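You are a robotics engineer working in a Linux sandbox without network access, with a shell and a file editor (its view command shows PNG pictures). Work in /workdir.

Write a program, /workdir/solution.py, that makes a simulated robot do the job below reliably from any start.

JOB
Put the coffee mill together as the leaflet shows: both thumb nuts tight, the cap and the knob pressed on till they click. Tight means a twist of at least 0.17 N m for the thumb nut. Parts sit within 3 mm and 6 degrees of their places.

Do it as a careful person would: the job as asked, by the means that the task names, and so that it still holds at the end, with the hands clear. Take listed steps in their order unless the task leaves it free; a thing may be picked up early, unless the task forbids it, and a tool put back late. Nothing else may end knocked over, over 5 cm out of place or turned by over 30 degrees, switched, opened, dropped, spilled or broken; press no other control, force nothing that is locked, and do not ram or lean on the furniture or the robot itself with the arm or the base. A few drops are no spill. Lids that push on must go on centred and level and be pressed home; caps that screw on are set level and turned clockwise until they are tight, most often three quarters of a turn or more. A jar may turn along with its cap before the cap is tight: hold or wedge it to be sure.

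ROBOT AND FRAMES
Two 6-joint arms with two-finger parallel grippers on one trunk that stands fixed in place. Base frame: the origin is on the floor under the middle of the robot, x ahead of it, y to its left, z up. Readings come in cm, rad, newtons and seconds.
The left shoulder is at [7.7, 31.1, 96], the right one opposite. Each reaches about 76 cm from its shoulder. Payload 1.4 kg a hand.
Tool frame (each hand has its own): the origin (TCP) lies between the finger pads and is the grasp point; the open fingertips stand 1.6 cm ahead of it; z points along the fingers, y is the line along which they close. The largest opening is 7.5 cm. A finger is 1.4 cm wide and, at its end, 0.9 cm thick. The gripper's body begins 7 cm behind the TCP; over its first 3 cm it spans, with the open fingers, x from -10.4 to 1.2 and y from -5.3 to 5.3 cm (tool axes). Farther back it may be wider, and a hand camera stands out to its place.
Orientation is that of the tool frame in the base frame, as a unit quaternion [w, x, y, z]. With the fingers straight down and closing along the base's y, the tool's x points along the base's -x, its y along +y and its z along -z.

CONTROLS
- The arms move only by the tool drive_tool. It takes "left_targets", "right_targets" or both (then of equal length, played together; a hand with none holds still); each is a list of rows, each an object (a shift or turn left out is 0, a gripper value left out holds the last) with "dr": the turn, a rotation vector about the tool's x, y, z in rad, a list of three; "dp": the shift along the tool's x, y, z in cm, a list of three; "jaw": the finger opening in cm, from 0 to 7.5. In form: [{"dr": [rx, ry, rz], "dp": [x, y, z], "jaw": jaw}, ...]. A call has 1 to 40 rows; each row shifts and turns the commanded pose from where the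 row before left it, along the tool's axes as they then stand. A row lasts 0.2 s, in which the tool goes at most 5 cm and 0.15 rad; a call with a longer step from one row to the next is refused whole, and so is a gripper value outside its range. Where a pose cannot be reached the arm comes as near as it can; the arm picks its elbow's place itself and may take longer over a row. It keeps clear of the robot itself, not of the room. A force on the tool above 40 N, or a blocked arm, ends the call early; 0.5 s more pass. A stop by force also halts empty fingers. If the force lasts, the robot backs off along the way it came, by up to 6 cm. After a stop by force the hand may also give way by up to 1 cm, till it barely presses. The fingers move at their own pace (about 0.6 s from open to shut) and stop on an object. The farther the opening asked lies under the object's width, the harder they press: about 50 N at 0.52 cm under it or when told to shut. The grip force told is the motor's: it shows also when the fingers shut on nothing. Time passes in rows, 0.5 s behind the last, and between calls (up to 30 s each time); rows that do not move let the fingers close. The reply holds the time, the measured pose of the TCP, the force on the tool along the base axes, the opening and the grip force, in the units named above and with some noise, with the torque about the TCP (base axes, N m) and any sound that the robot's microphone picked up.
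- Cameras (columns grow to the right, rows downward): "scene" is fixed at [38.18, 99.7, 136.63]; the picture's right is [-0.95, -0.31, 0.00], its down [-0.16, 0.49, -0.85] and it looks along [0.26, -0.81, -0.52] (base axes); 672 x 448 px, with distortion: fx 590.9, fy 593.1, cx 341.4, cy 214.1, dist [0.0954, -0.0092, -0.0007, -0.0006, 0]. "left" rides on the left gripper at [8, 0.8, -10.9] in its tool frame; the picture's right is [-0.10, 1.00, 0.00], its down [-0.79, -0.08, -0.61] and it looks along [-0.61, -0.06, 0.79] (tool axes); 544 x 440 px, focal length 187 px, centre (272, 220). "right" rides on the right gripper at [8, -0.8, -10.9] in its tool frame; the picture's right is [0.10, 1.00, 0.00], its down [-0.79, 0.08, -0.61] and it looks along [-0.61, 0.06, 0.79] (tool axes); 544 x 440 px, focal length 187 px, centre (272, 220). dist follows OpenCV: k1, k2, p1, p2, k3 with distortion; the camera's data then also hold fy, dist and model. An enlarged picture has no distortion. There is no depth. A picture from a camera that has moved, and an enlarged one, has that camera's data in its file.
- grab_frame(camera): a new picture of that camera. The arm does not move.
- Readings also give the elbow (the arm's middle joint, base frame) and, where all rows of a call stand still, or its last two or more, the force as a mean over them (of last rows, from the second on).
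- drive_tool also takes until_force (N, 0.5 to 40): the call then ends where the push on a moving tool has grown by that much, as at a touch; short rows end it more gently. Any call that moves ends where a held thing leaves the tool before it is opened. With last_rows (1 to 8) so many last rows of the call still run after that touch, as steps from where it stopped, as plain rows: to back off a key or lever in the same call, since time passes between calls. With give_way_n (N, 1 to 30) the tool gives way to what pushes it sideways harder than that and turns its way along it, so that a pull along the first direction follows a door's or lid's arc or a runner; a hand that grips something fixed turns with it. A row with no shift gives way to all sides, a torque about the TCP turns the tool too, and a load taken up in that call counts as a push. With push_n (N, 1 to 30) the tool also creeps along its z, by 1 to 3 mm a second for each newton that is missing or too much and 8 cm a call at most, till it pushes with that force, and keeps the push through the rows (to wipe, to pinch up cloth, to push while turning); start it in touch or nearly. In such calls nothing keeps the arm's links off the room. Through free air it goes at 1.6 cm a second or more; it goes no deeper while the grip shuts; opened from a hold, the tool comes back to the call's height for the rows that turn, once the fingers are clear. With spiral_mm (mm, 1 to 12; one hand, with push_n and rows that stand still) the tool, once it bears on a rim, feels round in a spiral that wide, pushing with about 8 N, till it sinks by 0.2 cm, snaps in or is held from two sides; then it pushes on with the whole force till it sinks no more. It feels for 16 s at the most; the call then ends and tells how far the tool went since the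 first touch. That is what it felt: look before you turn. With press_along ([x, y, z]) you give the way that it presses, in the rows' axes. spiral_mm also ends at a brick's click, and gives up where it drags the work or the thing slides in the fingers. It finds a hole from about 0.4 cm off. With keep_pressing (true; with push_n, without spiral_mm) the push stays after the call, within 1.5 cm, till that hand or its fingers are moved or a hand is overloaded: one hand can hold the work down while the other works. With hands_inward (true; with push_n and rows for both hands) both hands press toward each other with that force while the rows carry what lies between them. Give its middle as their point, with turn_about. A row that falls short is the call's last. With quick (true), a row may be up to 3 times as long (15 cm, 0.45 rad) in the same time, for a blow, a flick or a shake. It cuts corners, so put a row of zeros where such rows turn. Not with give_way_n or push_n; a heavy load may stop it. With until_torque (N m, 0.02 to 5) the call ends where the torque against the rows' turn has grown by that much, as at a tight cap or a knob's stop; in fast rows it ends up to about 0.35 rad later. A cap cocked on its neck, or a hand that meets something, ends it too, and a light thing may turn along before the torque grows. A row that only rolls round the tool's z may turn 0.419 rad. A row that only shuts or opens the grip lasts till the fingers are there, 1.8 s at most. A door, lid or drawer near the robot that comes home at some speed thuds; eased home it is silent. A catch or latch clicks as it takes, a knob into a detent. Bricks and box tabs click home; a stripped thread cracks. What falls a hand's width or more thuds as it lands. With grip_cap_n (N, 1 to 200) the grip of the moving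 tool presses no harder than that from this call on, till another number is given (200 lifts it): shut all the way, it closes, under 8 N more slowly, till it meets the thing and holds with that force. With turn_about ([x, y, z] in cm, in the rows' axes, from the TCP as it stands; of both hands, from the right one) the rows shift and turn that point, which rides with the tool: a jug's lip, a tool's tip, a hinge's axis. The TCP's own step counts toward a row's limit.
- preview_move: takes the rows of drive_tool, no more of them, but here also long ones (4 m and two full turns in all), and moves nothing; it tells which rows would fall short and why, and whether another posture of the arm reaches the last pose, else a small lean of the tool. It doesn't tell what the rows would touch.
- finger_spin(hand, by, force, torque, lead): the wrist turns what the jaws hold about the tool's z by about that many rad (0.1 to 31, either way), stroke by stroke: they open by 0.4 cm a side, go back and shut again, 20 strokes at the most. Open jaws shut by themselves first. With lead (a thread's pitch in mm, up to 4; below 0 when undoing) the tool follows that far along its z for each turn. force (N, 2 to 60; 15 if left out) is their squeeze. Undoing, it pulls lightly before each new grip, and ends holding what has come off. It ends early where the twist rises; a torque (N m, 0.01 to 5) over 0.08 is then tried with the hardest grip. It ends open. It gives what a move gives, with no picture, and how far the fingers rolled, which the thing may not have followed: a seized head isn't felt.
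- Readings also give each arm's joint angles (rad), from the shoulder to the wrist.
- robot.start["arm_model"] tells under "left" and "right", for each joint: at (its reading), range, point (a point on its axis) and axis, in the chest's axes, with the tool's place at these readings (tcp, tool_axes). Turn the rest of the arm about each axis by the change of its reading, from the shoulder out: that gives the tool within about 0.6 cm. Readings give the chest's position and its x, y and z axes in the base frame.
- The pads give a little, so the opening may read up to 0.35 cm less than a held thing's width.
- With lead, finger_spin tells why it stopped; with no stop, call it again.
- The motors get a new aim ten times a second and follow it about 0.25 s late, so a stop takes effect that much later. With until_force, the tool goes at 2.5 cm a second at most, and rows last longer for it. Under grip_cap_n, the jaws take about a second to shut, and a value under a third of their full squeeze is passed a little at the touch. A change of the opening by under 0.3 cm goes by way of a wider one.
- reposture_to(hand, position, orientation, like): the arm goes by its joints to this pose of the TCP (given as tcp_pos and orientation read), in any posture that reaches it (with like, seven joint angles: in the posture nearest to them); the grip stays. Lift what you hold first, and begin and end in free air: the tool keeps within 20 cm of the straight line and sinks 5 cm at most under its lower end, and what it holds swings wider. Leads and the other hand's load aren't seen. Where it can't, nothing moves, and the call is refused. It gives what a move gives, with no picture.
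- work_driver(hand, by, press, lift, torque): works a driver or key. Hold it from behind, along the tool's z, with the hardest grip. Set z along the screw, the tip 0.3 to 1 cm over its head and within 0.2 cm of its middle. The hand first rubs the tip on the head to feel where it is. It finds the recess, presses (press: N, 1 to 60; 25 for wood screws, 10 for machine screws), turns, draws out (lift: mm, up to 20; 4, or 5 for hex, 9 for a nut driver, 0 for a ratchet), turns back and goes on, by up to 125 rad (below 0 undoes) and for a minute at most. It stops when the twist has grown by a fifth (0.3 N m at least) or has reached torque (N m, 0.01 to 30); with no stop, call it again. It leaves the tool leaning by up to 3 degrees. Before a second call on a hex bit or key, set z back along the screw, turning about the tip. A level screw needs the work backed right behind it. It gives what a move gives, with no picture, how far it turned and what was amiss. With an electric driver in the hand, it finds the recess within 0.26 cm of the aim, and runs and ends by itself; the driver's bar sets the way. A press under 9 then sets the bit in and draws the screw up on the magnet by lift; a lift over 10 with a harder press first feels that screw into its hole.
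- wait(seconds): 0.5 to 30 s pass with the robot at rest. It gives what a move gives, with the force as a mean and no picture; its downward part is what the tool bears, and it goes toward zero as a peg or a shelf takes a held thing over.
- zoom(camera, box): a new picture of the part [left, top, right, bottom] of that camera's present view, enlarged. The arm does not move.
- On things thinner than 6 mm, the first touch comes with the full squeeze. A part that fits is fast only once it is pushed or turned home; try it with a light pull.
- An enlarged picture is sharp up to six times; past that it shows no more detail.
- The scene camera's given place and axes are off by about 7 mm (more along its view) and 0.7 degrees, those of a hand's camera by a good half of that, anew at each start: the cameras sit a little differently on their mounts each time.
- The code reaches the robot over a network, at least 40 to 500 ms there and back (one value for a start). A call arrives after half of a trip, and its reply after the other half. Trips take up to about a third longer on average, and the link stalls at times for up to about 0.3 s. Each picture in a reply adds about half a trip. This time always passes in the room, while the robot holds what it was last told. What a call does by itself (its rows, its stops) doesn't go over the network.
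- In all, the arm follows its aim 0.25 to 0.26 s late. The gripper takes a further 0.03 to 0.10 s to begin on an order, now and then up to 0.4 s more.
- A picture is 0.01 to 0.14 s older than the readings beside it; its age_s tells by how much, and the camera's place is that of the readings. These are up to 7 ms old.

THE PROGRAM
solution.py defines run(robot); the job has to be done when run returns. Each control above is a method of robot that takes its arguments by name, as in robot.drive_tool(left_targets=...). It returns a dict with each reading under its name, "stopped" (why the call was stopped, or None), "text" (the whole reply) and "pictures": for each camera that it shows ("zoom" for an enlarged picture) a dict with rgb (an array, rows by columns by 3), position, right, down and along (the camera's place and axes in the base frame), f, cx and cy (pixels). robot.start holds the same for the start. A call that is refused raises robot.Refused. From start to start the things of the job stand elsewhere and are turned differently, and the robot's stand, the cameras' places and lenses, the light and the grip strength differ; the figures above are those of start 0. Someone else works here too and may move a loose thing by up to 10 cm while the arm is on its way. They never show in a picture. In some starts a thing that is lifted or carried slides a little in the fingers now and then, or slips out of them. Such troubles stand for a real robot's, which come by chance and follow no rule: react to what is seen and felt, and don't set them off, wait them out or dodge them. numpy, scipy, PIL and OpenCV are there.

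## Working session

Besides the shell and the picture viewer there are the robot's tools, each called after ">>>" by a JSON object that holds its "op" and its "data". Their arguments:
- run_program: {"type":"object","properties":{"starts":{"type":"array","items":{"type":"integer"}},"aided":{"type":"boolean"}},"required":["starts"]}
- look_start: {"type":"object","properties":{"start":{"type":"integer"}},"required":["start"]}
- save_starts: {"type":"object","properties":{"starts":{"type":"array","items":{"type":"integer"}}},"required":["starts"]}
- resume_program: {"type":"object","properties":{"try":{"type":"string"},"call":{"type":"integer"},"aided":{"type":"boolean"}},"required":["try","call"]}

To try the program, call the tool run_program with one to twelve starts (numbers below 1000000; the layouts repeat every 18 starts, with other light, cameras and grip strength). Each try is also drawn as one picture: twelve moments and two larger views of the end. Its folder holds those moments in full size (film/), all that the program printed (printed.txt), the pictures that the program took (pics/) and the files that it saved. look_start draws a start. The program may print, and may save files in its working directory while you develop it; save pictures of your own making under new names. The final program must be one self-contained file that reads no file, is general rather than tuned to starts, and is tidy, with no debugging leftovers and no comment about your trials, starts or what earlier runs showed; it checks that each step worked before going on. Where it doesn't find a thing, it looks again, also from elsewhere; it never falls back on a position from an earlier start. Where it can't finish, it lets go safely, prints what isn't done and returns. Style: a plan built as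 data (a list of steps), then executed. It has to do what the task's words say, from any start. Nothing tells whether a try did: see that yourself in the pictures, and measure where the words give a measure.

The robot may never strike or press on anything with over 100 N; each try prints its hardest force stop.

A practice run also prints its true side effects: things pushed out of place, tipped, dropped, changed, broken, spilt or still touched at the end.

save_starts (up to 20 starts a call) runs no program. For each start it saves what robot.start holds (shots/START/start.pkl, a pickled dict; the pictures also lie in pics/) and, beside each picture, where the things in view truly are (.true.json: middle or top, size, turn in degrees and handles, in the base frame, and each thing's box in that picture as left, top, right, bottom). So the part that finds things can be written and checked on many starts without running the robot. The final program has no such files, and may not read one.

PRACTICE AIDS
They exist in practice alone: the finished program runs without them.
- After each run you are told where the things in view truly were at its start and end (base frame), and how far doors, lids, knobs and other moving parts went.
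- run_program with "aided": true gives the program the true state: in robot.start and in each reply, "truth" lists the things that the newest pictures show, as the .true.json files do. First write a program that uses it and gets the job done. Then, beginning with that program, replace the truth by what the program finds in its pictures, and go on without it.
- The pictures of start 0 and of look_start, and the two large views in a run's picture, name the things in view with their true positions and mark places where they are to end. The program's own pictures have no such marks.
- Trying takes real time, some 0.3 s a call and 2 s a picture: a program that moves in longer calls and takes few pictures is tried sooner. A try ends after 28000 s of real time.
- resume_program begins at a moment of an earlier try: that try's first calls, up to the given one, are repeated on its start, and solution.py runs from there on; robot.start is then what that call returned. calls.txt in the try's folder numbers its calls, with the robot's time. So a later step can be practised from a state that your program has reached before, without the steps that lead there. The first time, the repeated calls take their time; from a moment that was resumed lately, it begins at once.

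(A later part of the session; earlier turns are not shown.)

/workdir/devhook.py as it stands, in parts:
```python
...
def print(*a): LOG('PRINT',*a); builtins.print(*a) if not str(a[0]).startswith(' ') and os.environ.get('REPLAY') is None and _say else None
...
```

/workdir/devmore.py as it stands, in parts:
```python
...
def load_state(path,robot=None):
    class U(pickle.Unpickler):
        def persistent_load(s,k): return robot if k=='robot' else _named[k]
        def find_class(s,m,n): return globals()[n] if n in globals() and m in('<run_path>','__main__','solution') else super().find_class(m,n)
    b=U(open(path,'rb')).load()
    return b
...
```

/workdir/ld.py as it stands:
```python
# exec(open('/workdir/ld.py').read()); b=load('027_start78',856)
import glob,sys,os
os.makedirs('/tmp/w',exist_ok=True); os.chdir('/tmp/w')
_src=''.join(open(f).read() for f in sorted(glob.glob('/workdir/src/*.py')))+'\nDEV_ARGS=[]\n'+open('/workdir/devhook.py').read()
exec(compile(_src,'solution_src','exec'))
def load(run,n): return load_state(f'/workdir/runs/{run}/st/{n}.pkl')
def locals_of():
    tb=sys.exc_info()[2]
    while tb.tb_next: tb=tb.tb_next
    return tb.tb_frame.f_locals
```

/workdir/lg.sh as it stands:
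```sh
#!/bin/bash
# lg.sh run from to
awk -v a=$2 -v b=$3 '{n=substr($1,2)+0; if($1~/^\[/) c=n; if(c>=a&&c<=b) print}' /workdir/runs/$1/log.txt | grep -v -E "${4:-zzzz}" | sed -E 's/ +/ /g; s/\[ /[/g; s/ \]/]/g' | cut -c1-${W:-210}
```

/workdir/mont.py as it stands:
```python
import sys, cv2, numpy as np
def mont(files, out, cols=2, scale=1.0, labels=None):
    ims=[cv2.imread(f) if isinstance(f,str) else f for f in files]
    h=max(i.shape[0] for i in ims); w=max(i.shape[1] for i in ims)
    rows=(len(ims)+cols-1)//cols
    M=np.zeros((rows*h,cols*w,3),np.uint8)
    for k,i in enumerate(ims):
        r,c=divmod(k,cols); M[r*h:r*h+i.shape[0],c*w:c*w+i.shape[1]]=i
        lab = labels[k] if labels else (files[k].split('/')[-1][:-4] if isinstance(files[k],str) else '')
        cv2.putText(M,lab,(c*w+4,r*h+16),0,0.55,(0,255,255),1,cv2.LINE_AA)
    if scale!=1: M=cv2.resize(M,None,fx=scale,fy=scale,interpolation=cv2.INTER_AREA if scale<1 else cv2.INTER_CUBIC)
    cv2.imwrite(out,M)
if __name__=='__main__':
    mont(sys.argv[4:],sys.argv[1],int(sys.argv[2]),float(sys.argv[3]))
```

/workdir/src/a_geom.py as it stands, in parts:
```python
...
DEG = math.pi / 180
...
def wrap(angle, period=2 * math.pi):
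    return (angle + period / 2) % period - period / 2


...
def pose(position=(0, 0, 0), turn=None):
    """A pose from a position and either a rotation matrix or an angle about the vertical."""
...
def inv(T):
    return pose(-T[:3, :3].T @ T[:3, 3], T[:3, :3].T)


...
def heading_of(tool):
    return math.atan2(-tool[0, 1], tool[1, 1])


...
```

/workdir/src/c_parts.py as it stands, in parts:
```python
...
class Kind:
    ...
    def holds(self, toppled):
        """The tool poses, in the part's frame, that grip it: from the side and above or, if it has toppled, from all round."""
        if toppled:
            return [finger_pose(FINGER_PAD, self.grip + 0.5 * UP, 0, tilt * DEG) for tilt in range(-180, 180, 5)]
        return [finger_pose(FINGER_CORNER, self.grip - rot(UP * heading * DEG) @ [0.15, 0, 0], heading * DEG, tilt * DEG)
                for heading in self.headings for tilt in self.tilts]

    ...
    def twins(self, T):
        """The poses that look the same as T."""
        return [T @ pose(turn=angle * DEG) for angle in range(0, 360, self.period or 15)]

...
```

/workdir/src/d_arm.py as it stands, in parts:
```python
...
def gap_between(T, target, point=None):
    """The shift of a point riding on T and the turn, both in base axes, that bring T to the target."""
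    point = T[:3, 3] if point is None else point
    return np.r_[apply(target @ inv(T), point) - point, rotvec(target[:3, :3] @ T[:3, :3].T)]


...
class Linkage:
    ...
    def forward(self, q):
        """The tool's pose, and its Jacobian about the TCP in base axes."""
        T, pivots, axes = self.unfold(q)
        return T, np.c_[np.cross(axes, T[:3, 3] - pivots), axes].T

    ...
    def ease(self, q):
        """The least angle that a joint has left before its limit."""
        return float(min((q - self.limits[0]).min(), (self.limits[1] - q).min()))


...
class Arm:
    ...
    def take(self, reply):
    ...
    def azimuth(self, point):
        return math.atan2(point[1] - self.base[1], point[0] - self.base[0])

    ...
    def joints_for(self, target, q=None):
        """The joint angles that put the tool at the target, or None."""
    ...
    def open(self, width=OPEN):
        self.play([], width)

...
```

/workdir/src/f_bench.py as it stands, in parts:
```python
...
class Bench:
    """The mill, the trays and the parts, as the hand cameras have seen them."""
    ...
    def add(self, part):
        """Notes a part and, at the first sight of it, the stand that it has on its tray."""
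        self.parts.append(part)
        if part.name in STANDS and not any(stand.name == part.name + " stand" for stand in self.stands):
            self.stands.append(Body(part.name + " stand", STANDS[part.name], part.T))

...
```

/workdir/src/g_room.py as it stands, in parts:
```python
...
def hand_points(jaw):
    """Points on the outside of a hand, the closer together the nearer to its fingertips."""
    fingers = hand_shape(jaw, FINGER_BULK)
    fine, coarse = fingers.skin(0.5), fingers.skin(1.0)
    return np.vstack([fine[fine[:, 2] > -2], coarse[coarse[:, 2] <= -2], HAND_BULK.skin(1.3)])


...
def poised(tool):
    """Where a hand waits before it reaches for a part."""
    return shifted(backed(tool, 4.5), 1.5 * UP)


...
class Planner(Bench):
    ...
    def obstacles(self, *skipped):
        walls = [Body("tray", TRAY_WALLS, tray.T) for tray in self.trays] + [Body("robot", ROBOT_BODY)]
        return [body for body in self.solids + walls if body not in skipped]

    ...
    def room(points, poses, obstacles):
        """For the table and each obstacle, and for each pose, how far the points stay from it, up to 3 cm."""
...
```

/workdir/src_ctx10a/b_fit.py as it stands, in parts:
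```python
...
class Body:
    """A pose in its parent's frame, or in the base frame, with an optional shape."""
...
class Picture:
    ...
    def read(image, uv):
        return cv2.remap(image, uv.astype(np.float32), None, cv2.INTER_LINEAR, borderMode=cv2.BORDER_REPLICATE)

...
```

```bash
cd /workdir && python mont.py v/a.png 4 0.6 runs/028_start4/ov/{0102_examine_spindle_cap,0110_examine_spindle_cap,0122_inspect,0128_inspect,0156_examine_spindle_cap,0158_examine_spindle_cap,0198_examine_spindle_cap,0220_examine_spindle_cap}.jpg runs/028_start0/ov/{0164_examine_crank_knob,0188_inspect,0216_examine_crank_knob,0242_inspect}.jpg;  W=190 ./lg.sh 028_start4 128 150 "learn|resync|None"
```

```text
[128 178s] inspect 0.7898573511847083 inhand [0.82 -0.01 -0.04 -47.31 0.28 -0.32]
[130 183s] play right 4 at [38.54 -7.39 77.41] lag [0.17 0.45 0.74 -0.91 -0.24 -0.63] sag [-0.01 0.03 -0.05 0.08 0.01 0.02] F [-0.8 -0.3 0.] jaw 1.64
[130 183s] settle 0.3 0 [0.13 0.04 0.04 0.3 -0.31 0.23]
[132 184s] play right 2 at [38.85 -7.4 77.31] lag [-0.02 0.93 1.08 -1.69 -0.18 -0.41] sag [-0.01 0.01 -0.04 0.06 0.01 -0.] F [2. 0.6 3.] jaw 1.64
[134 185s] play right 1 at [38.69 -7.5 77.25] lag [-0.03 0.05 -0.01 -0.26 -0.04 0.01] sag [-0.01 0.01 -0.04 0.06 0.01 -0.] F [-0.9 -0.2 2.3] jaw 1.64
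[136 186s] play right 1 at [38.67 -7.48 77.26] lag [-0.07 -0.02 0.11 -0.4 -0.02 0.] sag [-0.01 0.01 -0.04 0.06 0.01 -0.] F [0. -1.5 -0.4] jaw 3.05
[138 187s] play right 3 at [38.68 -7.5 78.66] lag [-0.04 -0.75 -0.65 0.18 -0.03 -0.02] sag [-0.01 0.01 -0.04 0.06 0.01 -0.] F [-0.8 -0.4 -0.4] jaw 3.05
[142 190s] play right 2 at [38.97 -7.34 81.73] lag [-0.19 -1.43 -0.17 0.24 -0.02 0.05] sag [-0.01 0.01 -0.04 0.06 0.01 -0.] F [-0.6 0.1 -0.7] jaw 3.05
[144 191s] play right 0 at [39.06 -7.3 82.08] lag [-0.15 -0.81 -0.31 0.3 0.01 0.04] sag [-0.01 -0.02 -0.01 0.04 0.01 -0.] F [0.8 1.1 -0.8] jaw 7.44
[148 191s] route right [[36.0, -19.0, 100.0]] cpu 0.5
[150 200s] play right 10 at [35.65 -19.18 99.72] lag [-0.07 -0.14 -0.02 -0.06 -0.18 -0.32] sag [-0.01 -0.02 -0.01 0.04 0.01 -0.] F [0.9 -0.2 2.] jaw 7.44
```

View /workdir/v/a.png

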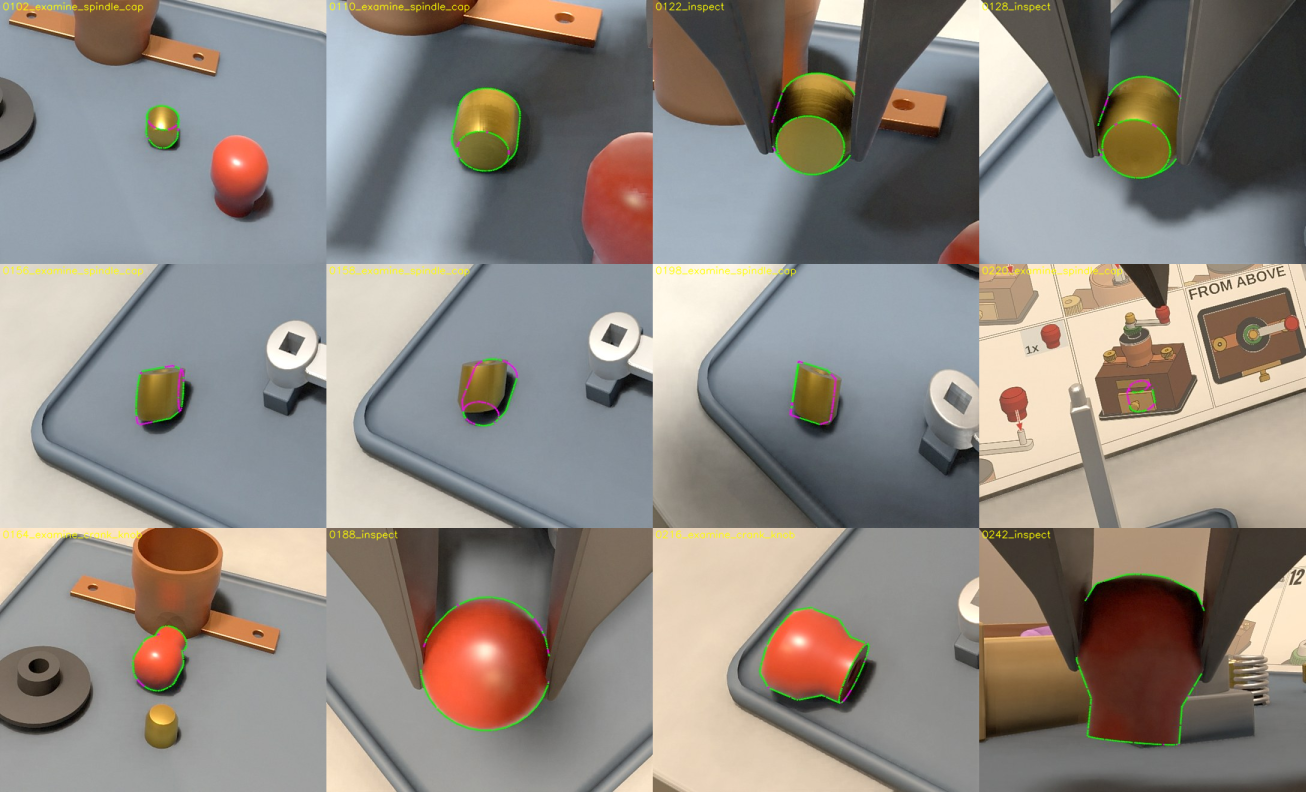

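```bash
cd /workdir && ls runs/028_start5/st; W=190 ./lg.sh 028_start0 33 64 "play|learn|resync"; cat > /tmp/a.py <<'E'
exec(open('/workdir/ld.py').read())
import glob
f=sorted(glob.glob('/workdir/runs/028_start5/st/*.pkl'),key=lambda p:int(p.split('/')[-1][:-4]))[0]
b=load_state(f); part=[p for p in b.parts if p.toppled][0]; print(part.T)
obs=b.obstacles(part)
for arm in b.arms:
  for hold in part.kind.holds(True):
    for tw in part.kind.twins(part.T):
        tool=tw@hold
        if abs(tool[2,1])>0.2 or tool[2,2]>0.05: continue
        aside=wrap(heading_of(tool)-arm.azimuth(tool[:3,3]))/DEG
        if abs(aside)>95: continue
        q=arm.joints_for(tool)
        if abs(tool[2,1])>0.13: continue
        r=b.room(hand_points(4.2),[tool,poised(tool)],obs).min(1)
        tilt=math.atan2(tool[:2,2]@[math.cos(heading_of(tool)),math.sin(heading_of(tool))],-tool[2,2])/DEG
        builtins.print(arm.side,round(aside),round(tilt),q is not None and round(arm.linkage.ease(q),2),{o.name:round(x,2) for o,x in zip(obs+[Body('table')],r) if x<0.3})
E
python /tmp/a.py
```

```text
120.pkl
134.pkl
146.pkl
156.pkl
168.pkl
[36 30s] examine grounds cup 0.66 [46.15 44.06 74.53] -89.6 hue [0.4 -0.8]
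[36 30s] find grounds cup [46.15 44.06 74.53] cpu 9.5
[36 30s] find hopper None cpu 6.2
[38 30s] examine crank 0.33 [73.71 26.81 75.] -97.5 hue [0.11 -0.2]
[40 30s] examine crank 0.24 [73.36 26.79 75.02] -92.6 hue [0.11 -0.2]
[40 30s] find crank None cpu 9.3
[42 30s] examine spindle 0.66 [67.24 30.82 74.47] -0.8 hue [0.08 -0.14]
[42 30s] find spindle [67.24 30.82 74.47] cpu 0.8
[44 30s] examine ring burr 0.31 [48.11 30.62 74.53] 90.3 hue [0.03 -0.07]
[46 30s] examine ring burr 0.34 [48.11 30.62 74.52] 0.4 hue [0.03 -0.07]
[48 30s] examine ring burr 0.33 [48.1 30.62 74.54] 0.4 hue [0.03 -0.07]
[48 30s] find ring burr None cpu 5.4
[48 30s] find hopper cover None cpu 0.6
[50 30s] examine cone burr 0.42 [57.97 30.74 74.48] 3.6 hue [0.12 -0.22]
[50 30s] find cone burr None cpu 0.6
[50 30s] find setting ring None cpu 0.4
[50 30s] find crank knob None cpu 0.4
[52 30s] examine thumb nut 0.16 [66.68 46.43 74.5] -0.0 hue [0.19 -0.88]
[54 30s] examine thumb nut 0.16 [66.79 39.93 74.51] 0.0 hue [0.2 -0.89]
[54 30s] find thumb nut None cpu 0.8
[56 30s] examine thumb nut 0.15 [66.68 46.47 74.5] -0.0 hue [0.21 -0.85]
[58 30s] examine thumb nut 0.16 [66.79 39.93 74.51] 0.0 hue [0.21 -0.89]
[58 30s] find thumb nut None cpu 0.7
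[60 30s] examine coil spring 0.16 [60.13 30.41 74.5] 0.0 hue [0.11 -0.21]
[62 30s] examine coil spring 0.36 [60.43 39.91 74.52] -0.0 hue [0.06 -0.1]
[62 30s] find coil spring None cpu 0.5
[64 30s] examine spindle cap 0.18 [60.94 30.43 74.52] -0.0 hue [0.11 -0.2]
[64 30s] find spindle cap None cpu 0.6
[[ 0.   -0.17  0.98 50.49]
 [ 0.    0.98  0.17 37.14]
 [-1.    0.    0.   75.31]
 [ 0.    0.    0.    1.  ]]
left 1 90 False {'grounds cup': np.float64(-1.74), 'ring burr': np.float64(-0.45), 'tray': np.float64(-0.23), 'table': np.float64(-8.26)}
left 1 -90 False {'thumb nut': np.float64(-0.34), 'tray': np.float64(-0.35), 'table': np.float64(-9.14)}
left 1 -85 False {'thumb nut': np.float64(-0.33), 'tray': np.float64(-0.34), 'table': np.float64(-8.44)}
left 1 -80 False {'thumb nut': np.float64(-0.34), 'tray': np.float64(-0.34), 'table': np.float64(-7.66)}
left 1 -75 False {'thumb nut': np.float64(-0.33), 'tray': np.float64(-0.25), 'table': np.float64(-6.81)}
left 1 -70 False {'thumb nut': np.float64(-0.33), 'tray': np.float64(-0.36), 'table': np.float64(-5.91)}
left 1 -65 False {'thumb nut': np.float64(-0.28), 'tray': np.float64(-0.25), 'table': np.float64(-4.94)}
left 1 -60 False {'thumb nut': np.float64(-0.3), 'tray': np.float64(-0.25), 'table': np.float64(-3.93)}
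left 1 -55 False {'thumb nut': np.float64(-0.31), 'tray': np.float64(-0.33), 'table': np.float64(-2.9)}
left 1 -50 False {'thumb nut': np.float64(-0.25), 'tray': np.float64(-0.24), 'table': np.float64(-1.88)}
left 1 -45 False {'thumb nut': np.float64(-0.28), 'tray': np.float64(-0.25), 'table': np.float64(-0.84)}
left 1 -40 False {'thumb nut': np.float64(-0.28), 'tray': np.float64(-0.3), 'table': np.float64(0.22)}
left 1 -35 False {'thumb nut': np.float64(-0.34), 'tray': np.float64(-0.12)}
left 1 -30 False {'thumb nut': np.float64(-0.34), 'tray': np.float64(0.04)}
left 1 -25 False {'thumb nut': np.float64(-0.1), 'tray': np.float64(0.21)}
left 1 -20 False {'thumb nut': np.float64(0.09), 'tray': np.float64(0.27)}
left 1 -15 False {}
left 1 -10 False {}
left 1 -5 False {}
left 1 0 0.43 {}
left 1 5 0.63 {}
left 1 10 0.81 {}
left 1 15 0.98 {}
left 1 20 1.14 {'tray': np.float64(0.3)}
left 1 25 1.3 {'tray': np.float64(0.26)}
left 1 30 1.21 {'tray': np.float64(0.22)}
left 1 35 1.1 {'tray': np.float64(0.18)}
left 1 40 0.99 {'tray': np.float64(0.16)}
left 1 45 0.9 {'tray': np.float64(0.13)}
left 1 50 0.82 {'tray': np.float64(0.11)}
left 1 55 0.73 {'grounds cup': np.float64(0.13), 'tray': np.float64(-0.25), 'table': np.float64(-0.23)}
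left 1 60 0.54 {'grounds cup': np.float64(-0.35), 'tray': np.float64(-0.23), 'table': np.float64(-1.48)}
left 1 65 0.35 {'grounds cup': np.float64(-0.68), 'tray': np.float64(-0.2), 'table': np.float64(-2.72)}
left 1 70 0.16 {'grounds cup': np.float64(-1.28), 'tray': np.float64(-0.23), 'table': np.float64(-3.92)}
left 1 75 False {'grounds cup': np.float64(-1.67), 'tray': np.float64(-0.24), 'table': np.float64(-5.09)}
left 1 80 False {'grounds cup': np.float64(-1.7), 'ring burr': np.float64(0.03), 'tray': np.float64(-0.25), 'table': np.float64(-6.2)}
left 1 85 False {'grounds cup': np.float64(-1.68), 'ring burr': np.float64(-0.32), 'tray': np.float64(-0.34), 'table': np.float64(-7.26)}
right -46 90 False {'grounds cup': np.float64(-1.74), 'ring burr': np.float64(-0.45), 'tray': np.float64(-0.23), 'table': np.float64(-8.26)}
right -45 -90 False {'thumb nut': np.float64(-0.34), 'tray': np.float64(-0.35), 'table': np.float64(-9.14)}
right -45 -85 False {'thumb nut': np.float64(-0.33), 'tray': np.float64(-0.34), 'table': np.float64(-8.44)}
right -45 -80 False {'thumb nut': np.float64(-0.34), 'tray': np.float64(-0.34), 'table': np.float64(-7.66)}
right -45 -75 False {'thumb nut': np.float64(-0.33), 'tray': np.float64(-0.25), 'table': np.float64(-6.81)}
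right -45 -70 False {'thumb nut': np.float64(-0.33), 'tray': np.float64(-0.36), 'table': np.float64(-5.91)}
right -45 -65 False {'thumb nut': np.float64(-0.28), 'tray': np.float64(-0.25), 'table': np.float64(-4.94)}
right -45 -60 False {'thumb nut': np.float64(-0.3), 'tray': np.float64(-0.25), 'table': np.float64(-3.93)}
right -45 -55 False {'thumb nut': np.float64(-0.31), 'tray': np.float64(-0.33), 'table': np.float64(-2.9)}
right -45 -50 False {'thumb nut': np.float64(-0.25), 'tray': np.float64(-0.24), 'table': np.float64(-1.88)}
right -45 -45 False {'thumb nut': np.float64(-0.28), 'tray': np.float64(-0.25), 'table': np.float64(-0.84)}
right -45 -40 False {'thumb nut': np.float64(-0.28), 'tray': np.float64(-0.3), 'table': np.float64(0.22)}
right -45 -35 False {'thumb nut': np.float64(-0.34), 'tray': np.float64(-0.12)}
right -45 -30 False {'thumb nut': np.float64(-0.34), 'tray': np.float64(0.04)}
right -46 -25 False {'thumb nut': np.float64(-0.1), 'tray': np.float64(0.21)}
right -46 -20 False {'thumb nut': np.float64(0.09), 'tray': np.float64(0.27)}
right -46 -15 False {}
right -46 -10 False {}
right -46 -5 False {}
right -46 0 False {}
right -46 5 False {}
right -46 10 False {}
right -46 15 False {}
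right -46 20 False {'tray': np.float64(0.3)}
right -46 25 False {'tray': np.float64(0.26)}
right -46 30 False {'tray': np.float64(0.22)}
right -46 35 False {'tray': np.float64(0.18)}
right -46 40 False {'tray': np.float64(0.16)}
right -46 45 False {'tray': np.float64(0.13)}
right -46 50 False {'tray': np.float64(0.11)}
right -46 55 False {'grounds cup': np.float64(0.13), 'tray': np.float64(-0.25), 'table': np.float64(-0.23)}
right -46 60 False {'grounds cup': np.float64(-0.35), 'tray': np.float64(-0.23), 'table': np.float64(-1.48)}
right -46 65 False {'grounds cup': np.float64(-0.68), 'tray': np.float64(-0.2), 'table': np.float64(-2.72)}
right -46 70 False {'grounds cup': np.float64(-1.28), 'tray': np.float64(-0.23), 'table': np.float64(-3.92)}
right -46 75 False {'grounds cup': np.float64(-1.67), 'tray': np.float64(-0.24), 'table': np.float64(-5.09)}
right -46 80 False {'grounds cup': np.float64(-1.7), 'ring burr': np.float64(0.03), 'tray': np.float64(-0.25), 'table': np.float64(-6.2)}
right -46 85 False {'grounds cup': np.float64(-1.68), 'ring burr': np.float64(-0.32), 'tray': np.float64(-0.34), 'table': np.float64(-7.26)}
```

```bash
cd /workdir && W=190 ./lg.sh 028_start5 76 122 "play|learn|resync|None"; ls runs/028_start5/ov | tr '\n' ' '; python mont.py v/a.png 4 0.6 runs/028_start0/ov/{0042_examine_spindle,0044_examine_ring_burr,0052_examine_thumb_nut,0062_examine_coil_spring}.jpg runs/028_start12/ov/004[68]_examine_coil_spring.jpg runs/028_start5/ov/0{09,10,11}*coil*.jpg
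```

```text
[76 96s] examine coil spring 0.27 [57.34 29.36 75.6] -30.0 hue [-0.02 -0.05]
[76 96s] Traceback (most recent call last):
 File "<string>", line 12, in run
 File "solution.py", line 1576, in pick
 self.grip(part, grasp)
 ~~~~~~~~~^^^^^^^^^^^^^
 File "<string>", line 26, in g
 File "solution.py", line 1566, in grip
 self.reach_for(arm, part, grasp.hold, jaw)
 ~~~~~~~~~~~~~~^^^^^^^^^^^^^^^^^^^^^^^^^^^^
 File "solution.py", line 1556, in reach_for
 raise Trouble(f"the {part.name} is not where it was")
<run_path>.Trouble: the coil spring is not where it was

[76 96s] PRINT coil spring: Trouble('the coil spring is not where it was')
[76 96s] pick spindle cap right score -0.21 tilt 50 heads [15. 15.]
[76 96s] route right [[44.0, -17.0, 81.0]] cpu 0.4
[82 105s] examine spindle cap 0.85 [48.51 -15.48 74.44] 15.0 hue [0.22 -0.92]
[86 109s] settle 0.3 0 [0.04 0.04 0.02 0.27 -0.29 0.1]
[92 112s] inspect 0.7947453760268124 inhand [-0.02 -0. -0.04 -1.65 0.09 -0.24]
[92 112s] route right [[49.0, -17.0, 84.0]] cpu 0.6
[94 117s] DROP spindle cap [48.52 -16.52 74.5] 49.14112028050735
[100 121s] route left [[32.0, 32.0, 100.0]] cpu 0.6
[108 125s] examine coil spring 0.48 [58.63 28.21 74.51] 0.0 hue [-0.1 0.01]
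[110 125s] examine coil spring 0.75 [51.18 37.23 74.52] 0.0 hue [0.06 -0.13]
[112 125s] examine coil spring 0.77 [50.49 37.14 75.31] 10.1 hue [0.06 -0.13]
[112 125s] find coil spring [50.49 37.14 75.31] cpu 5.9
[112 125s] route right [[33.0, -20.0, 99.0]] cpu 0.6
[120 142s] examine spindle cap 0.72 [51.56 -10.71 75.38] -131.0 hue [0.14 -0.63]
[120 142s] find spindle cap [51.56 -10.71 75.38] cpu 5.5
[120 142s] PRINT spindle cap found [51.6 -10.7 75.4] lean 90
[120 142s] STATE spindle cap 120
[120 142s] PRINT no hand can stand the spindle cap up
0034_examine_grounds_cup.jpg 0036_examine_spindle.jpg 0038_examine_ring_burr.jpg 0040_examine_cone_burr.jpg 0042_examine_thumb_nut.jpg 0044_examine_thumb_nut.jpg 0046_examine_coil_spring.jpg 0052_examine_hopper.jpg 0054_examine_crank.jpg 0056_examine_hopper_cover.jpg 0058_examine_setting_ring.jpg 0060_examine_crank_knob.jpg 0062_examine_spindle_cap.jpg 0068_examine_coil_spring.jpg 0070_examine_coil_spring.jpg 0072_examine_coil_spring.jpg 0074_examine_coil_spring.jpg 0076_examine_coil_spring.jpg 0082_examine_spindle_cap.jpg 0092_inspect.jpg 0108_examine_coil_spring.jpg 0110_examine_coil_spring.jpg 0112_examine_coil_spring.jpg 0120_examine_spindle_cap.jpg 0130_examine_spindle_cap.jpg 0132_examine_spindle_cap.jpg 0134_examine_spindle_cap.jpg 0140_examine_spindle_cap.jpg 0146_examine_spindle_cap.jpg 0156_examine_spindle_cap.jpg 0162_examine_spindle_cap.jpg 0168_examine_spindle_cap.jpg [ WARN:0@0.097] global loadsave.cpp:275 findDecoder imread_('runs/028_start5/ov/009*coil*.jpg'): can't open/read file: check file path/integrity
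Traceback (most recent call last):
  File "/workdir/mont.py", line 14, in <module>
    mont(sys.argv[4:],sys.argv[1],int(sys.argv[2]),float(sys.argv[3]))
    ~~~~^^^^^^^^^^^^^^^^^^^^^^^^^^^^^^^^^^^^^^^^^^^^^^^^^^^^^^^^^^^^^^
  File "/workdir/mont.py", line 4, in mont
    h=max(i.shape[0] for i in ims); w=max(i.shape[1] for i in ims)
  File "/workdir/mont.py", line 4, in <genexpr>
    h=max(i.shape[0] for i in ims); w=max(i.shape[1] for i in ims)
          ^^^^^^^
AttributeError: 'NoneType' object has no attribute 'shape'
```

View /workdir/v/a.png

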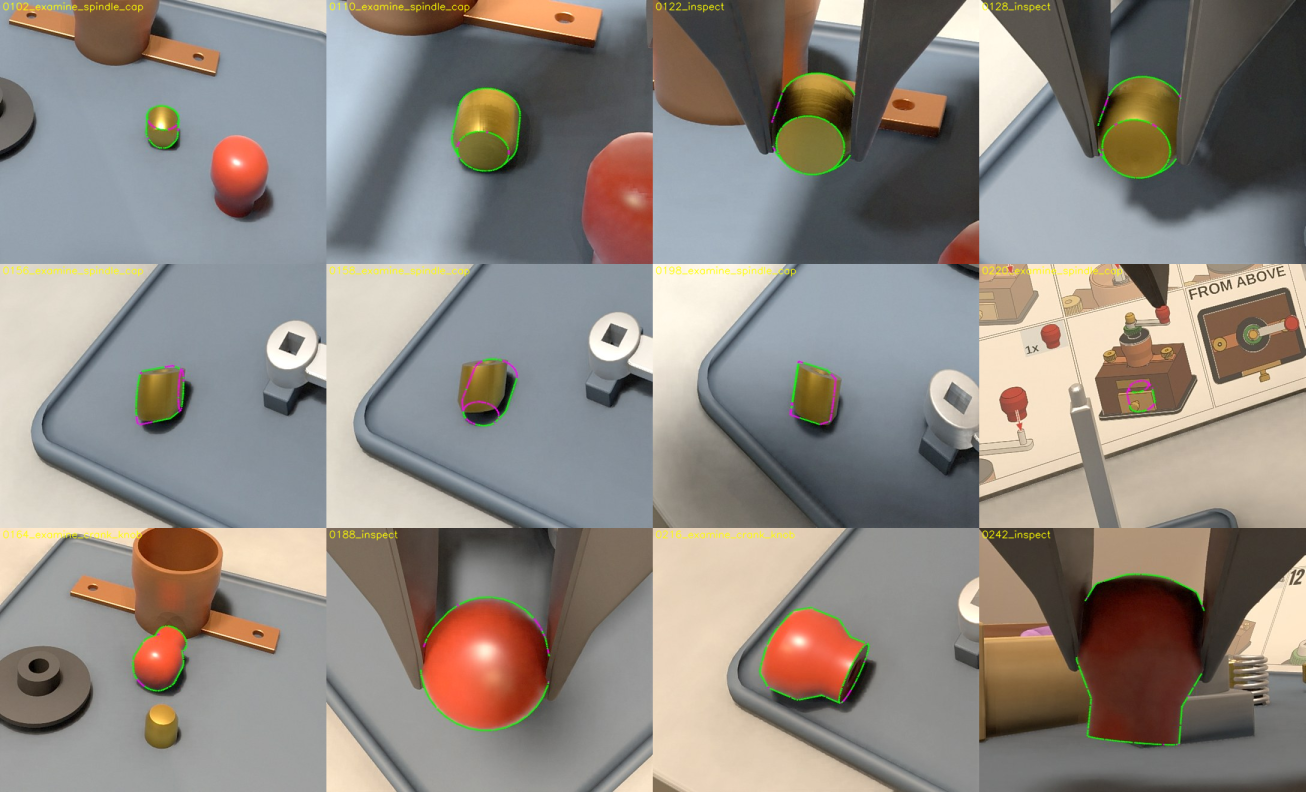

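```bash
cd /workdir && python mont.py v/a.png 4 0.6 runs/028_start0/ov/{0042_examine_spindle,0044_examine_ring_burr,0052_examine_thumb_nut,0062_examine_coil_spring}.jpg runs/028_start12/ov/004[68]_examine_coil_spring.jpg runs/028_start5/ov/011[02]*coil*.jpg runs/028_start5/ov/01{20,30,32,34}*.jpg
```

```text
(no output)
```

View /workdir/v/a.png

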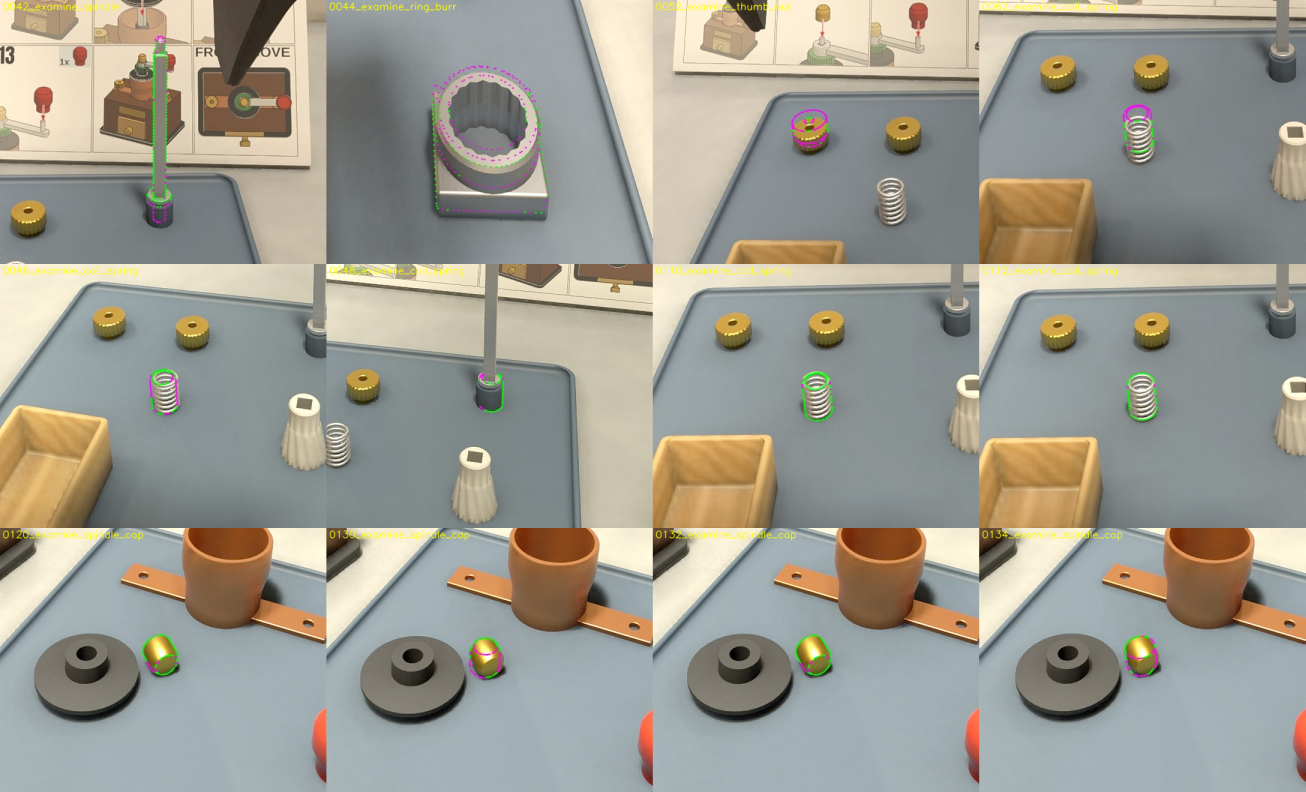

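```bash
cd /workdir && sed -n 12,36p runs/028_start0/calls.txt | cut -c1-150; python - <<'E'
import json,glob,numpy as np
np.set_printoptions(precision=3,suppress=True)
for f in sorted(glob.glob('/workdir/runs/028_start0/pics/*.json'))[:34]:
    d=json.load(open(f)); print(f.split('/')[-1],np.array(d.get('position')),np.array(d.get('along')),d.get('f'))
E
```

```text
12 24.4 s reposture_to
13 25.5 s drive_tool
14 25.6 s grab_frame
15 29.8 s drive_tool
16 29.9 s grab_frame
17 30.4 s zoom
18 40.0 s zoom
19 55.7 s zoom
20 56.0 s zoom
21 57.0 s zoom
22 62.5 s zoom
23 62.8 s zoom
24 63.1 s zoom
25 64.5 s zoom
26 66.2 s zoom
27 66.6 s zoom
28 67.4 s zoom
29 67.8 s zoom
30 68.5 s zoom
31 68.8 s zoom
32 69.7 s zoom
33 70.0 s grab_frame
34 70.4 s zoom
35 76.4 s zoom
36 85.6 s zoom
000_left.json [ 18.13  47.1  110.63] [ 0.607 -0.051 -0.793] 186.8
000_right.json [ 18.26 -46.56 113.27] [ 0.608  0.046 -0.793] 186.8
000_scene.json [ 38.18  99.7  136.63] [ 0.264 -0.813 -0.519] 590.9
003_zoom.json [ 24.74  25.78 107.41] [ 0.838 -0.286 -0.464] 613.6
004_left.json [ 24.74  25.78 107.42] [ 0.838 -0.287 -0.464] 186.8
006_zoom.json [ 24.76  25.76 107.43] [ 0.839 -0.287 -0.463] 886.0
009_zoom.json [ 24.75 -25.83 107.  ] [ 0.836  0.285 -0.468] 608.8
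010_right.json [ 24.75 -25.83 107.  ] [ 0.836  0.286 -0.468] 186.8
011_zoom.json [ 24.74 -25.82 106.98] [ 0.836  0.286 -0.469] 1061.9
014_left.json [ 22.63  33.32 106.34] [ 0.905  0.1   -0.413] 186.8
017_right.json [ 23.97 -24.08 105.46] [ 0.88   0.323 -0.347] 186.8
020_left.json [ 29.25  33.69 104.99] [ 0.902  0.067 -0.427] 186.8
021_zoom.json [ 29.25  33.69 104.99] [ 0.902  0.067 -0.427] 474.4
022_zoom.json [ 29.3   33.7  105.03] [ 0.903  0.067 -0.425] 930.8
024_zoom.json [ 29.37  33.68 105.05] [ 0.904  0.065 -0.423] 1121.3
026_zoom.json [ 29.38  33.68 105.05] [ 0.904  0.065 -0.423] 1121.3
027_zoom.json [ 29.38  33.68 105.05] [ 0.904  0.065 -0.423] 1119.8
028_zoom.json [ 29.4   33.68 105.06] [ 0.904  0.065 -0.422] 1120.4
030_zoom.json [ 29.4   33.68 105.06] [ 0.904  0.065 -0.422] 1120.4
031_zoom.json [ 29.4   33.68 105.06] [ 0.904  0.065 -0.422] 1119.8
032_zoom.json [ 29.41  33.68 105.06] [ 0.904  0.065 -0.422] 1120.4
033_zoom.json [ 29.41  33.68 105.06] [ 0.904  0.065 -0.422] 1120.4
034_zoom.json [ 29.41  33.68 105.06] [ 0.904  0.065 -0.421] 1121.3
035_zoom.json [ 29.42  33.68 105.06] [ 0.905  0.065 -0.421] 1120.4
036_zoom.json [ 29.42  33.68 105.06] [ 0.905  0.065 -0.421] 1121.3
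038_zoom.json [ 29.42  33.68 105.07] [ 0.905  0.065 -0.421] 1121.3
039_zoom.json [ 29.42  33.68 105.07] [ 0.905  0.065 -0.421] 1120.4
040_zoom.json [ 29.42  33.68 105.07] [ 0.905  0.065 -0.421] 1121.3
041_right.json [ 23.92 -24.06 105.35] [ 0.879  0.325 -0.348] 186.8
042_zoom.json [ 23.92 -24.06 105.35] [ 0.879  0.325 -0.348] 502.7
043_zoom.json [ 23.91 -24.06 105.35] [ 0.879  0.325 -0.348] 1120.4
045_zoom.json [ 23.9  -24.05 105.34] [ 0.879  0.325 -0.348] 1121.3
047_zoom.json [ 23.89 -24.05 105.34] [ 0.879  0.325 -0.348] 1120.4
049_zoom.json [ 23.89 -24.05 105.34] [ 0.879  0.325 -0.348] 1121.3
```

```bash
cd /workdir && ls runs/*/replies.pkl | tail -5; python - <<'E'
import pickle,glob,numpy as np
f=open(sorted(glob.glob('/workdir/runs/*/replies.pkl'))[-1],'rb'); seen=set()
for i in range(40):
    n,kw,r=pickle.load(f)
    if n not in seen:
        seen.add(n); print(n,{k:(v if k not in('pictures','arm_model','text') else '..') for k,v in r.items()} if n in('zoom','grab_frame') else list(r)); 
        if n in('zoom','grab_frame'): print(r['text'],{k:{a:b for a,b in v.items() if a!='rgb'} for k,v in r['pictures'].items()})
E
```

```text
runs/019_start6/replies.pkl
runs/019_start9/replies.pkl
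runs/020_start12/replies.pkl
runs/023_start19/replies.pkl
runs/026_start25/replies.pkl
start ['stopped', 'text', 'clock', 'left_tcp_pos', 'left_orientation', 'left_wrist_force', 'left_ft_torque', 'left_grip_width', 'left_gripper_force', 'left_joint angles', 'left_elbow', 'right_tcp_pos', 'right_orientation', 'right_wrist_force', 'right_ft_torque', 'right_grip_width', 'right_gripper_force', 'right_joint angles', 'right_elbow', 'chest position', 'chest axes', 'taken', 'pictures', 'arm_model']
drive_tool ['stopped', 'text', 'clock', 'left_tcp_pos', 'left_orientation', 'left_wrist_force', 'left_ft_torque', 'left_grip_width', 'left_gripper_force', 'left_joint angles', 'left_elbow', 'right_tcp_pos', 'right_orientation', 'right_wrist_force', 'right_ft_torque', 'right_grip_width', 'right_gripper_force', 'right_joint angles', 'right_elbow', "left joints allow a turn about the tool's z of", 'chest position', 'chest axes', 'pictures']
grab_frame {'stopped': None, 'text': '..', 'taken': '', 'pictures': '..'}
taken {'left': {'position': array([45.74, 30.13, 88.44]), 'right': array([0.8152, 0.5736, 0.0804]), 'down': array([-0.1396,  0.0598,  0.9884]), 'along': array([ 0.5621, -0.8169,  0.1288]), 'f': 186.8, 'cx': 272.0, 'cy': 220.0, 'age_s': 0.021}}
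zoom {'stopped': None, 'text': '..', '6.00 times; it has an f, cx and cy of its own': '', 'pictures': '..'}
6.00 times; it has an f, cx and cy of its own {'zoom': {'position': array([45.73, 30.14, 88.44]), 'right': array([0.8152, 0.5736, 0.0803]), 'down': array([-0.1395,  0.0598,  0.9884]), 'along': array([ 0.5622, -0.8169,  0.1287]), 'f': 1120.4, 'cx': 274.1, 'cy': 583.2, 'age_s': 0.043}}
```

```bash
cd /workdir && cat > /tmp/a.py <<'E'
exec(open('/workdir/ld.py').read())
import types
for run_ in ('023_start19','026_start25'):
    f=open(f'/workdir/runs/{run_}/replies.pkl','rb'); n,kw,r=pickle.load(f)
    if 'arm_model' not in r: continue
    for v in r['pictures'].values(): v['rgb']=cv2.imdecode(v['rgb'],1)
    if 'left' not in r['pictures']: builtins.print('no pics'); continue
    b=Bench(types.SimpleNamespace(start=r)); arms={a.side:a for a in b.arms}; out=[]; since=0
    while 1:
        try: n,kw,r=pickle.load(f)
        except EOFError: break
        if n in('zoom','grab_frame'):
            a=arms[kw['camera']]; v=list(r['pictures'].values())[0]
            C=pose(v['position'],Rotation.from_matrix(np.c_[v['right'],v['down'],v['along']]).as_matrix())
            T,J=a.linkage.forward(a.q); g=gap_between(T,C@inv(a.camera.T)); since+=1
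            out.append(np.r_[since,G(g),np.linalg.solve(J,g)/DEG])
        else:
            since=0
            for a in b.arms: a.take(r)
    out=np.array(out); np.set_printoptions(precision=3)
    for k in (1,2,3,4):
        o=out[out[:,0]==k][:,1:]; builtins.print(k,len(o),'mean',o.mean(0),'\n   sd',o.std(0),'\n   max',np.abs(o).max(0))
E
python /tmp/a.py
```

```text
Traceback (most recent call last):
  File "/tmp/a.py", line 22, in <module>
    o=out[out[:,0]==k][:,1:]; builtins.print(k,len(o),'mean',o.mean(0),'\n   sd',o.std(0),'\n   max',np.abs(o).max(0))
          ~~~^^^^^
IndexError: too many indices for array: array is 1-dimensional, but 2 were indexed
```

```bash
cd /workdir && ls -la runs/*/replies.pkl | tail -12
```

```text
-rw-r--r-- 1 agent agent  2848679 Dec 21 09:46 runs/016_start3/replies.pkl
-rw-r--r-- 1 agent agent 10515222 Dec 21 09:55 runs/017_start3/replies.pkl
-rw-r--r-- 1 agent agent 19012175 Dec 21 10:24 runs/018_start1/replies.pkl
-rw-r--r-- 1 agent agent 17236718 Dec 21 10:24 runs/018_start12/replies.pkl
-rw-r--r-- 1 agent agent 19042490 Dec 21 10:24 runs/018_start6/replies.pkl
-rw-r--r-- 1 agent agent 32588038 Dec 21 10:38 runs/019_start1/replies.pkl
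-rw-r--r-- 1 agent agent 14273915 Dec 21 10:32 runs/019_start12/replies.pkl
-rw-r--r-- 1 agent agent 12042461 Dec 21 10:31 runs/019_start6/replies.pkl
-rw-r--r-- 1 agent agent 13032421 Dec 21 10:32 runs/019_start9/replies.pkl
-rw-r--r-- 1 agent agent   756203 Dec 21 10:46 runs/020_start12/replies.pkl
-rw-r--r-- 1 agent agent  1059017 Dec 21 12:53 runs/023_start19/replies.pkl
-rw-r--r-- 1 agent agent 10986151 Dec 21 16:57 runs/026_start25/replies.pkl
```

```bash
cd /workdir && sed -i "s/('023_start19','026_start25')/('019_start1','018_start6')/" /tmp/a.py && python /tmp/a.py
```

```text
1 32 mean [ 0.017 -0.016 -0.032  0.004 -0.014 -0.044 -0.002  0.042  0.031 -0.093 -0.031 -0.008] 
   sd [0.028 0.027 0.043 0.054 0.052 0.035 0.043 0.082 0.117 0.09  0.036 0.042] 
   max [0.079 0.057 0.167 0.142 0.148 0.128 0.132 0.341 0.338 0.317 0.117 0.087]
2 26 mean [ 0.015 -0.02  -0.033  0.009 -0.013 -0.049  0.002  0.034  0.046 -0.101 -0.028 -0.007] 
   sd [0.034 0.028 0.047 0.05  0.058 0.038 0.05  0.061 0.131 0.091 0.036 0.034] 
   max [0.084 0.085 0.18  0.131 0.194 0.122 0.16  0.172 0.418 0.32  0.097 0.078]
3 20 mean [ 0.053 -0.029 -0.046  0.069  0.003 -0.059 -0.052  0.069  0.034 -0.138 -0.073  0.011] 
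   sd [0.031 0.027 0.034 0.055 0.061 0.04  0.089 0.051 0.098 0.07  0.071 0.039] 
   max [0.087 0.11  0.157 0.151 0.136 0.143 0.199 0.153 0.349 0.325 0.203 0.083]
4 7 mean [ 0.071 -0.012 -0.035  0.087 -0.011 -0.04  -0.062  0.096 -0.014 -0.138 -0.08   0.006] 
   sd [0.015 0.041 0.031 0.05  0.089 0.047 0.073 0.037 0.096 0.098 0.075 0.042] 
   max [0.09  0.068 0.081 0.148 0.146 0.097 0.157 0.136 0.156 0.347 0.194 0.073]
1 14 mean [ 0.008 -0.011  0.006  0.038  0.036  0.041  0.008  0.033 -0.094  0.102 -0.006  0.009] 
   sd [0.032 0.029 0.026 0.049 0.04  0.048 0.05  0.072 0.126 0.085 0.097 0.055] 
   max [0.061 0.069 0.078 0.169 0.129 0.181 0.118 0.136 0.202 0.184 0.315 0.129]
2 13 mean [ 0.007 -0.006  0.003  0.04   0.044  0.051  0.004  0.043 -0.099  0.107 -0.009  0.006] 
   sd [0.029 0.041 0.025 0.047 0.056 0.069 0.062 0.079 0.108 0.076 0.1   0.056] 
   max [0.058 0.113 0.069 0.151 0.188 0.232 0.185 0.145 0.202 0.184 0.322 0.143]
3 12 mean [-0.009 -0.01  -0.006 -0.001  0.011  0.05  -0.03  -0.004  0.004  0.035 -0.018 -0.048] 
   sd [0.025 0.046 0.027 0.039 0.046 0.046 0.067 0.07  0.095 0.053 0.038 0.053] 
   max [0.058 0.123 0.058 0.079 0.111 0.162 0.205 0.143 0.194 0.128 0.078 0.101]
4 3 mean [-0.029  0.019 -0.039  0.039  0.092  0.074 -0.065  0.006  0.04   0.047  0.019  0.018] 
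   sd [0.038 0.075 0.042 0.016 0.089 0.103 0.104 0.134 0.151 0.074 0.048 0.034] 
   max [0.08  0.126 0.087 0.06  0.218 0.218 0.199 0.169 0.24  0.132 0.061 0.065]
```

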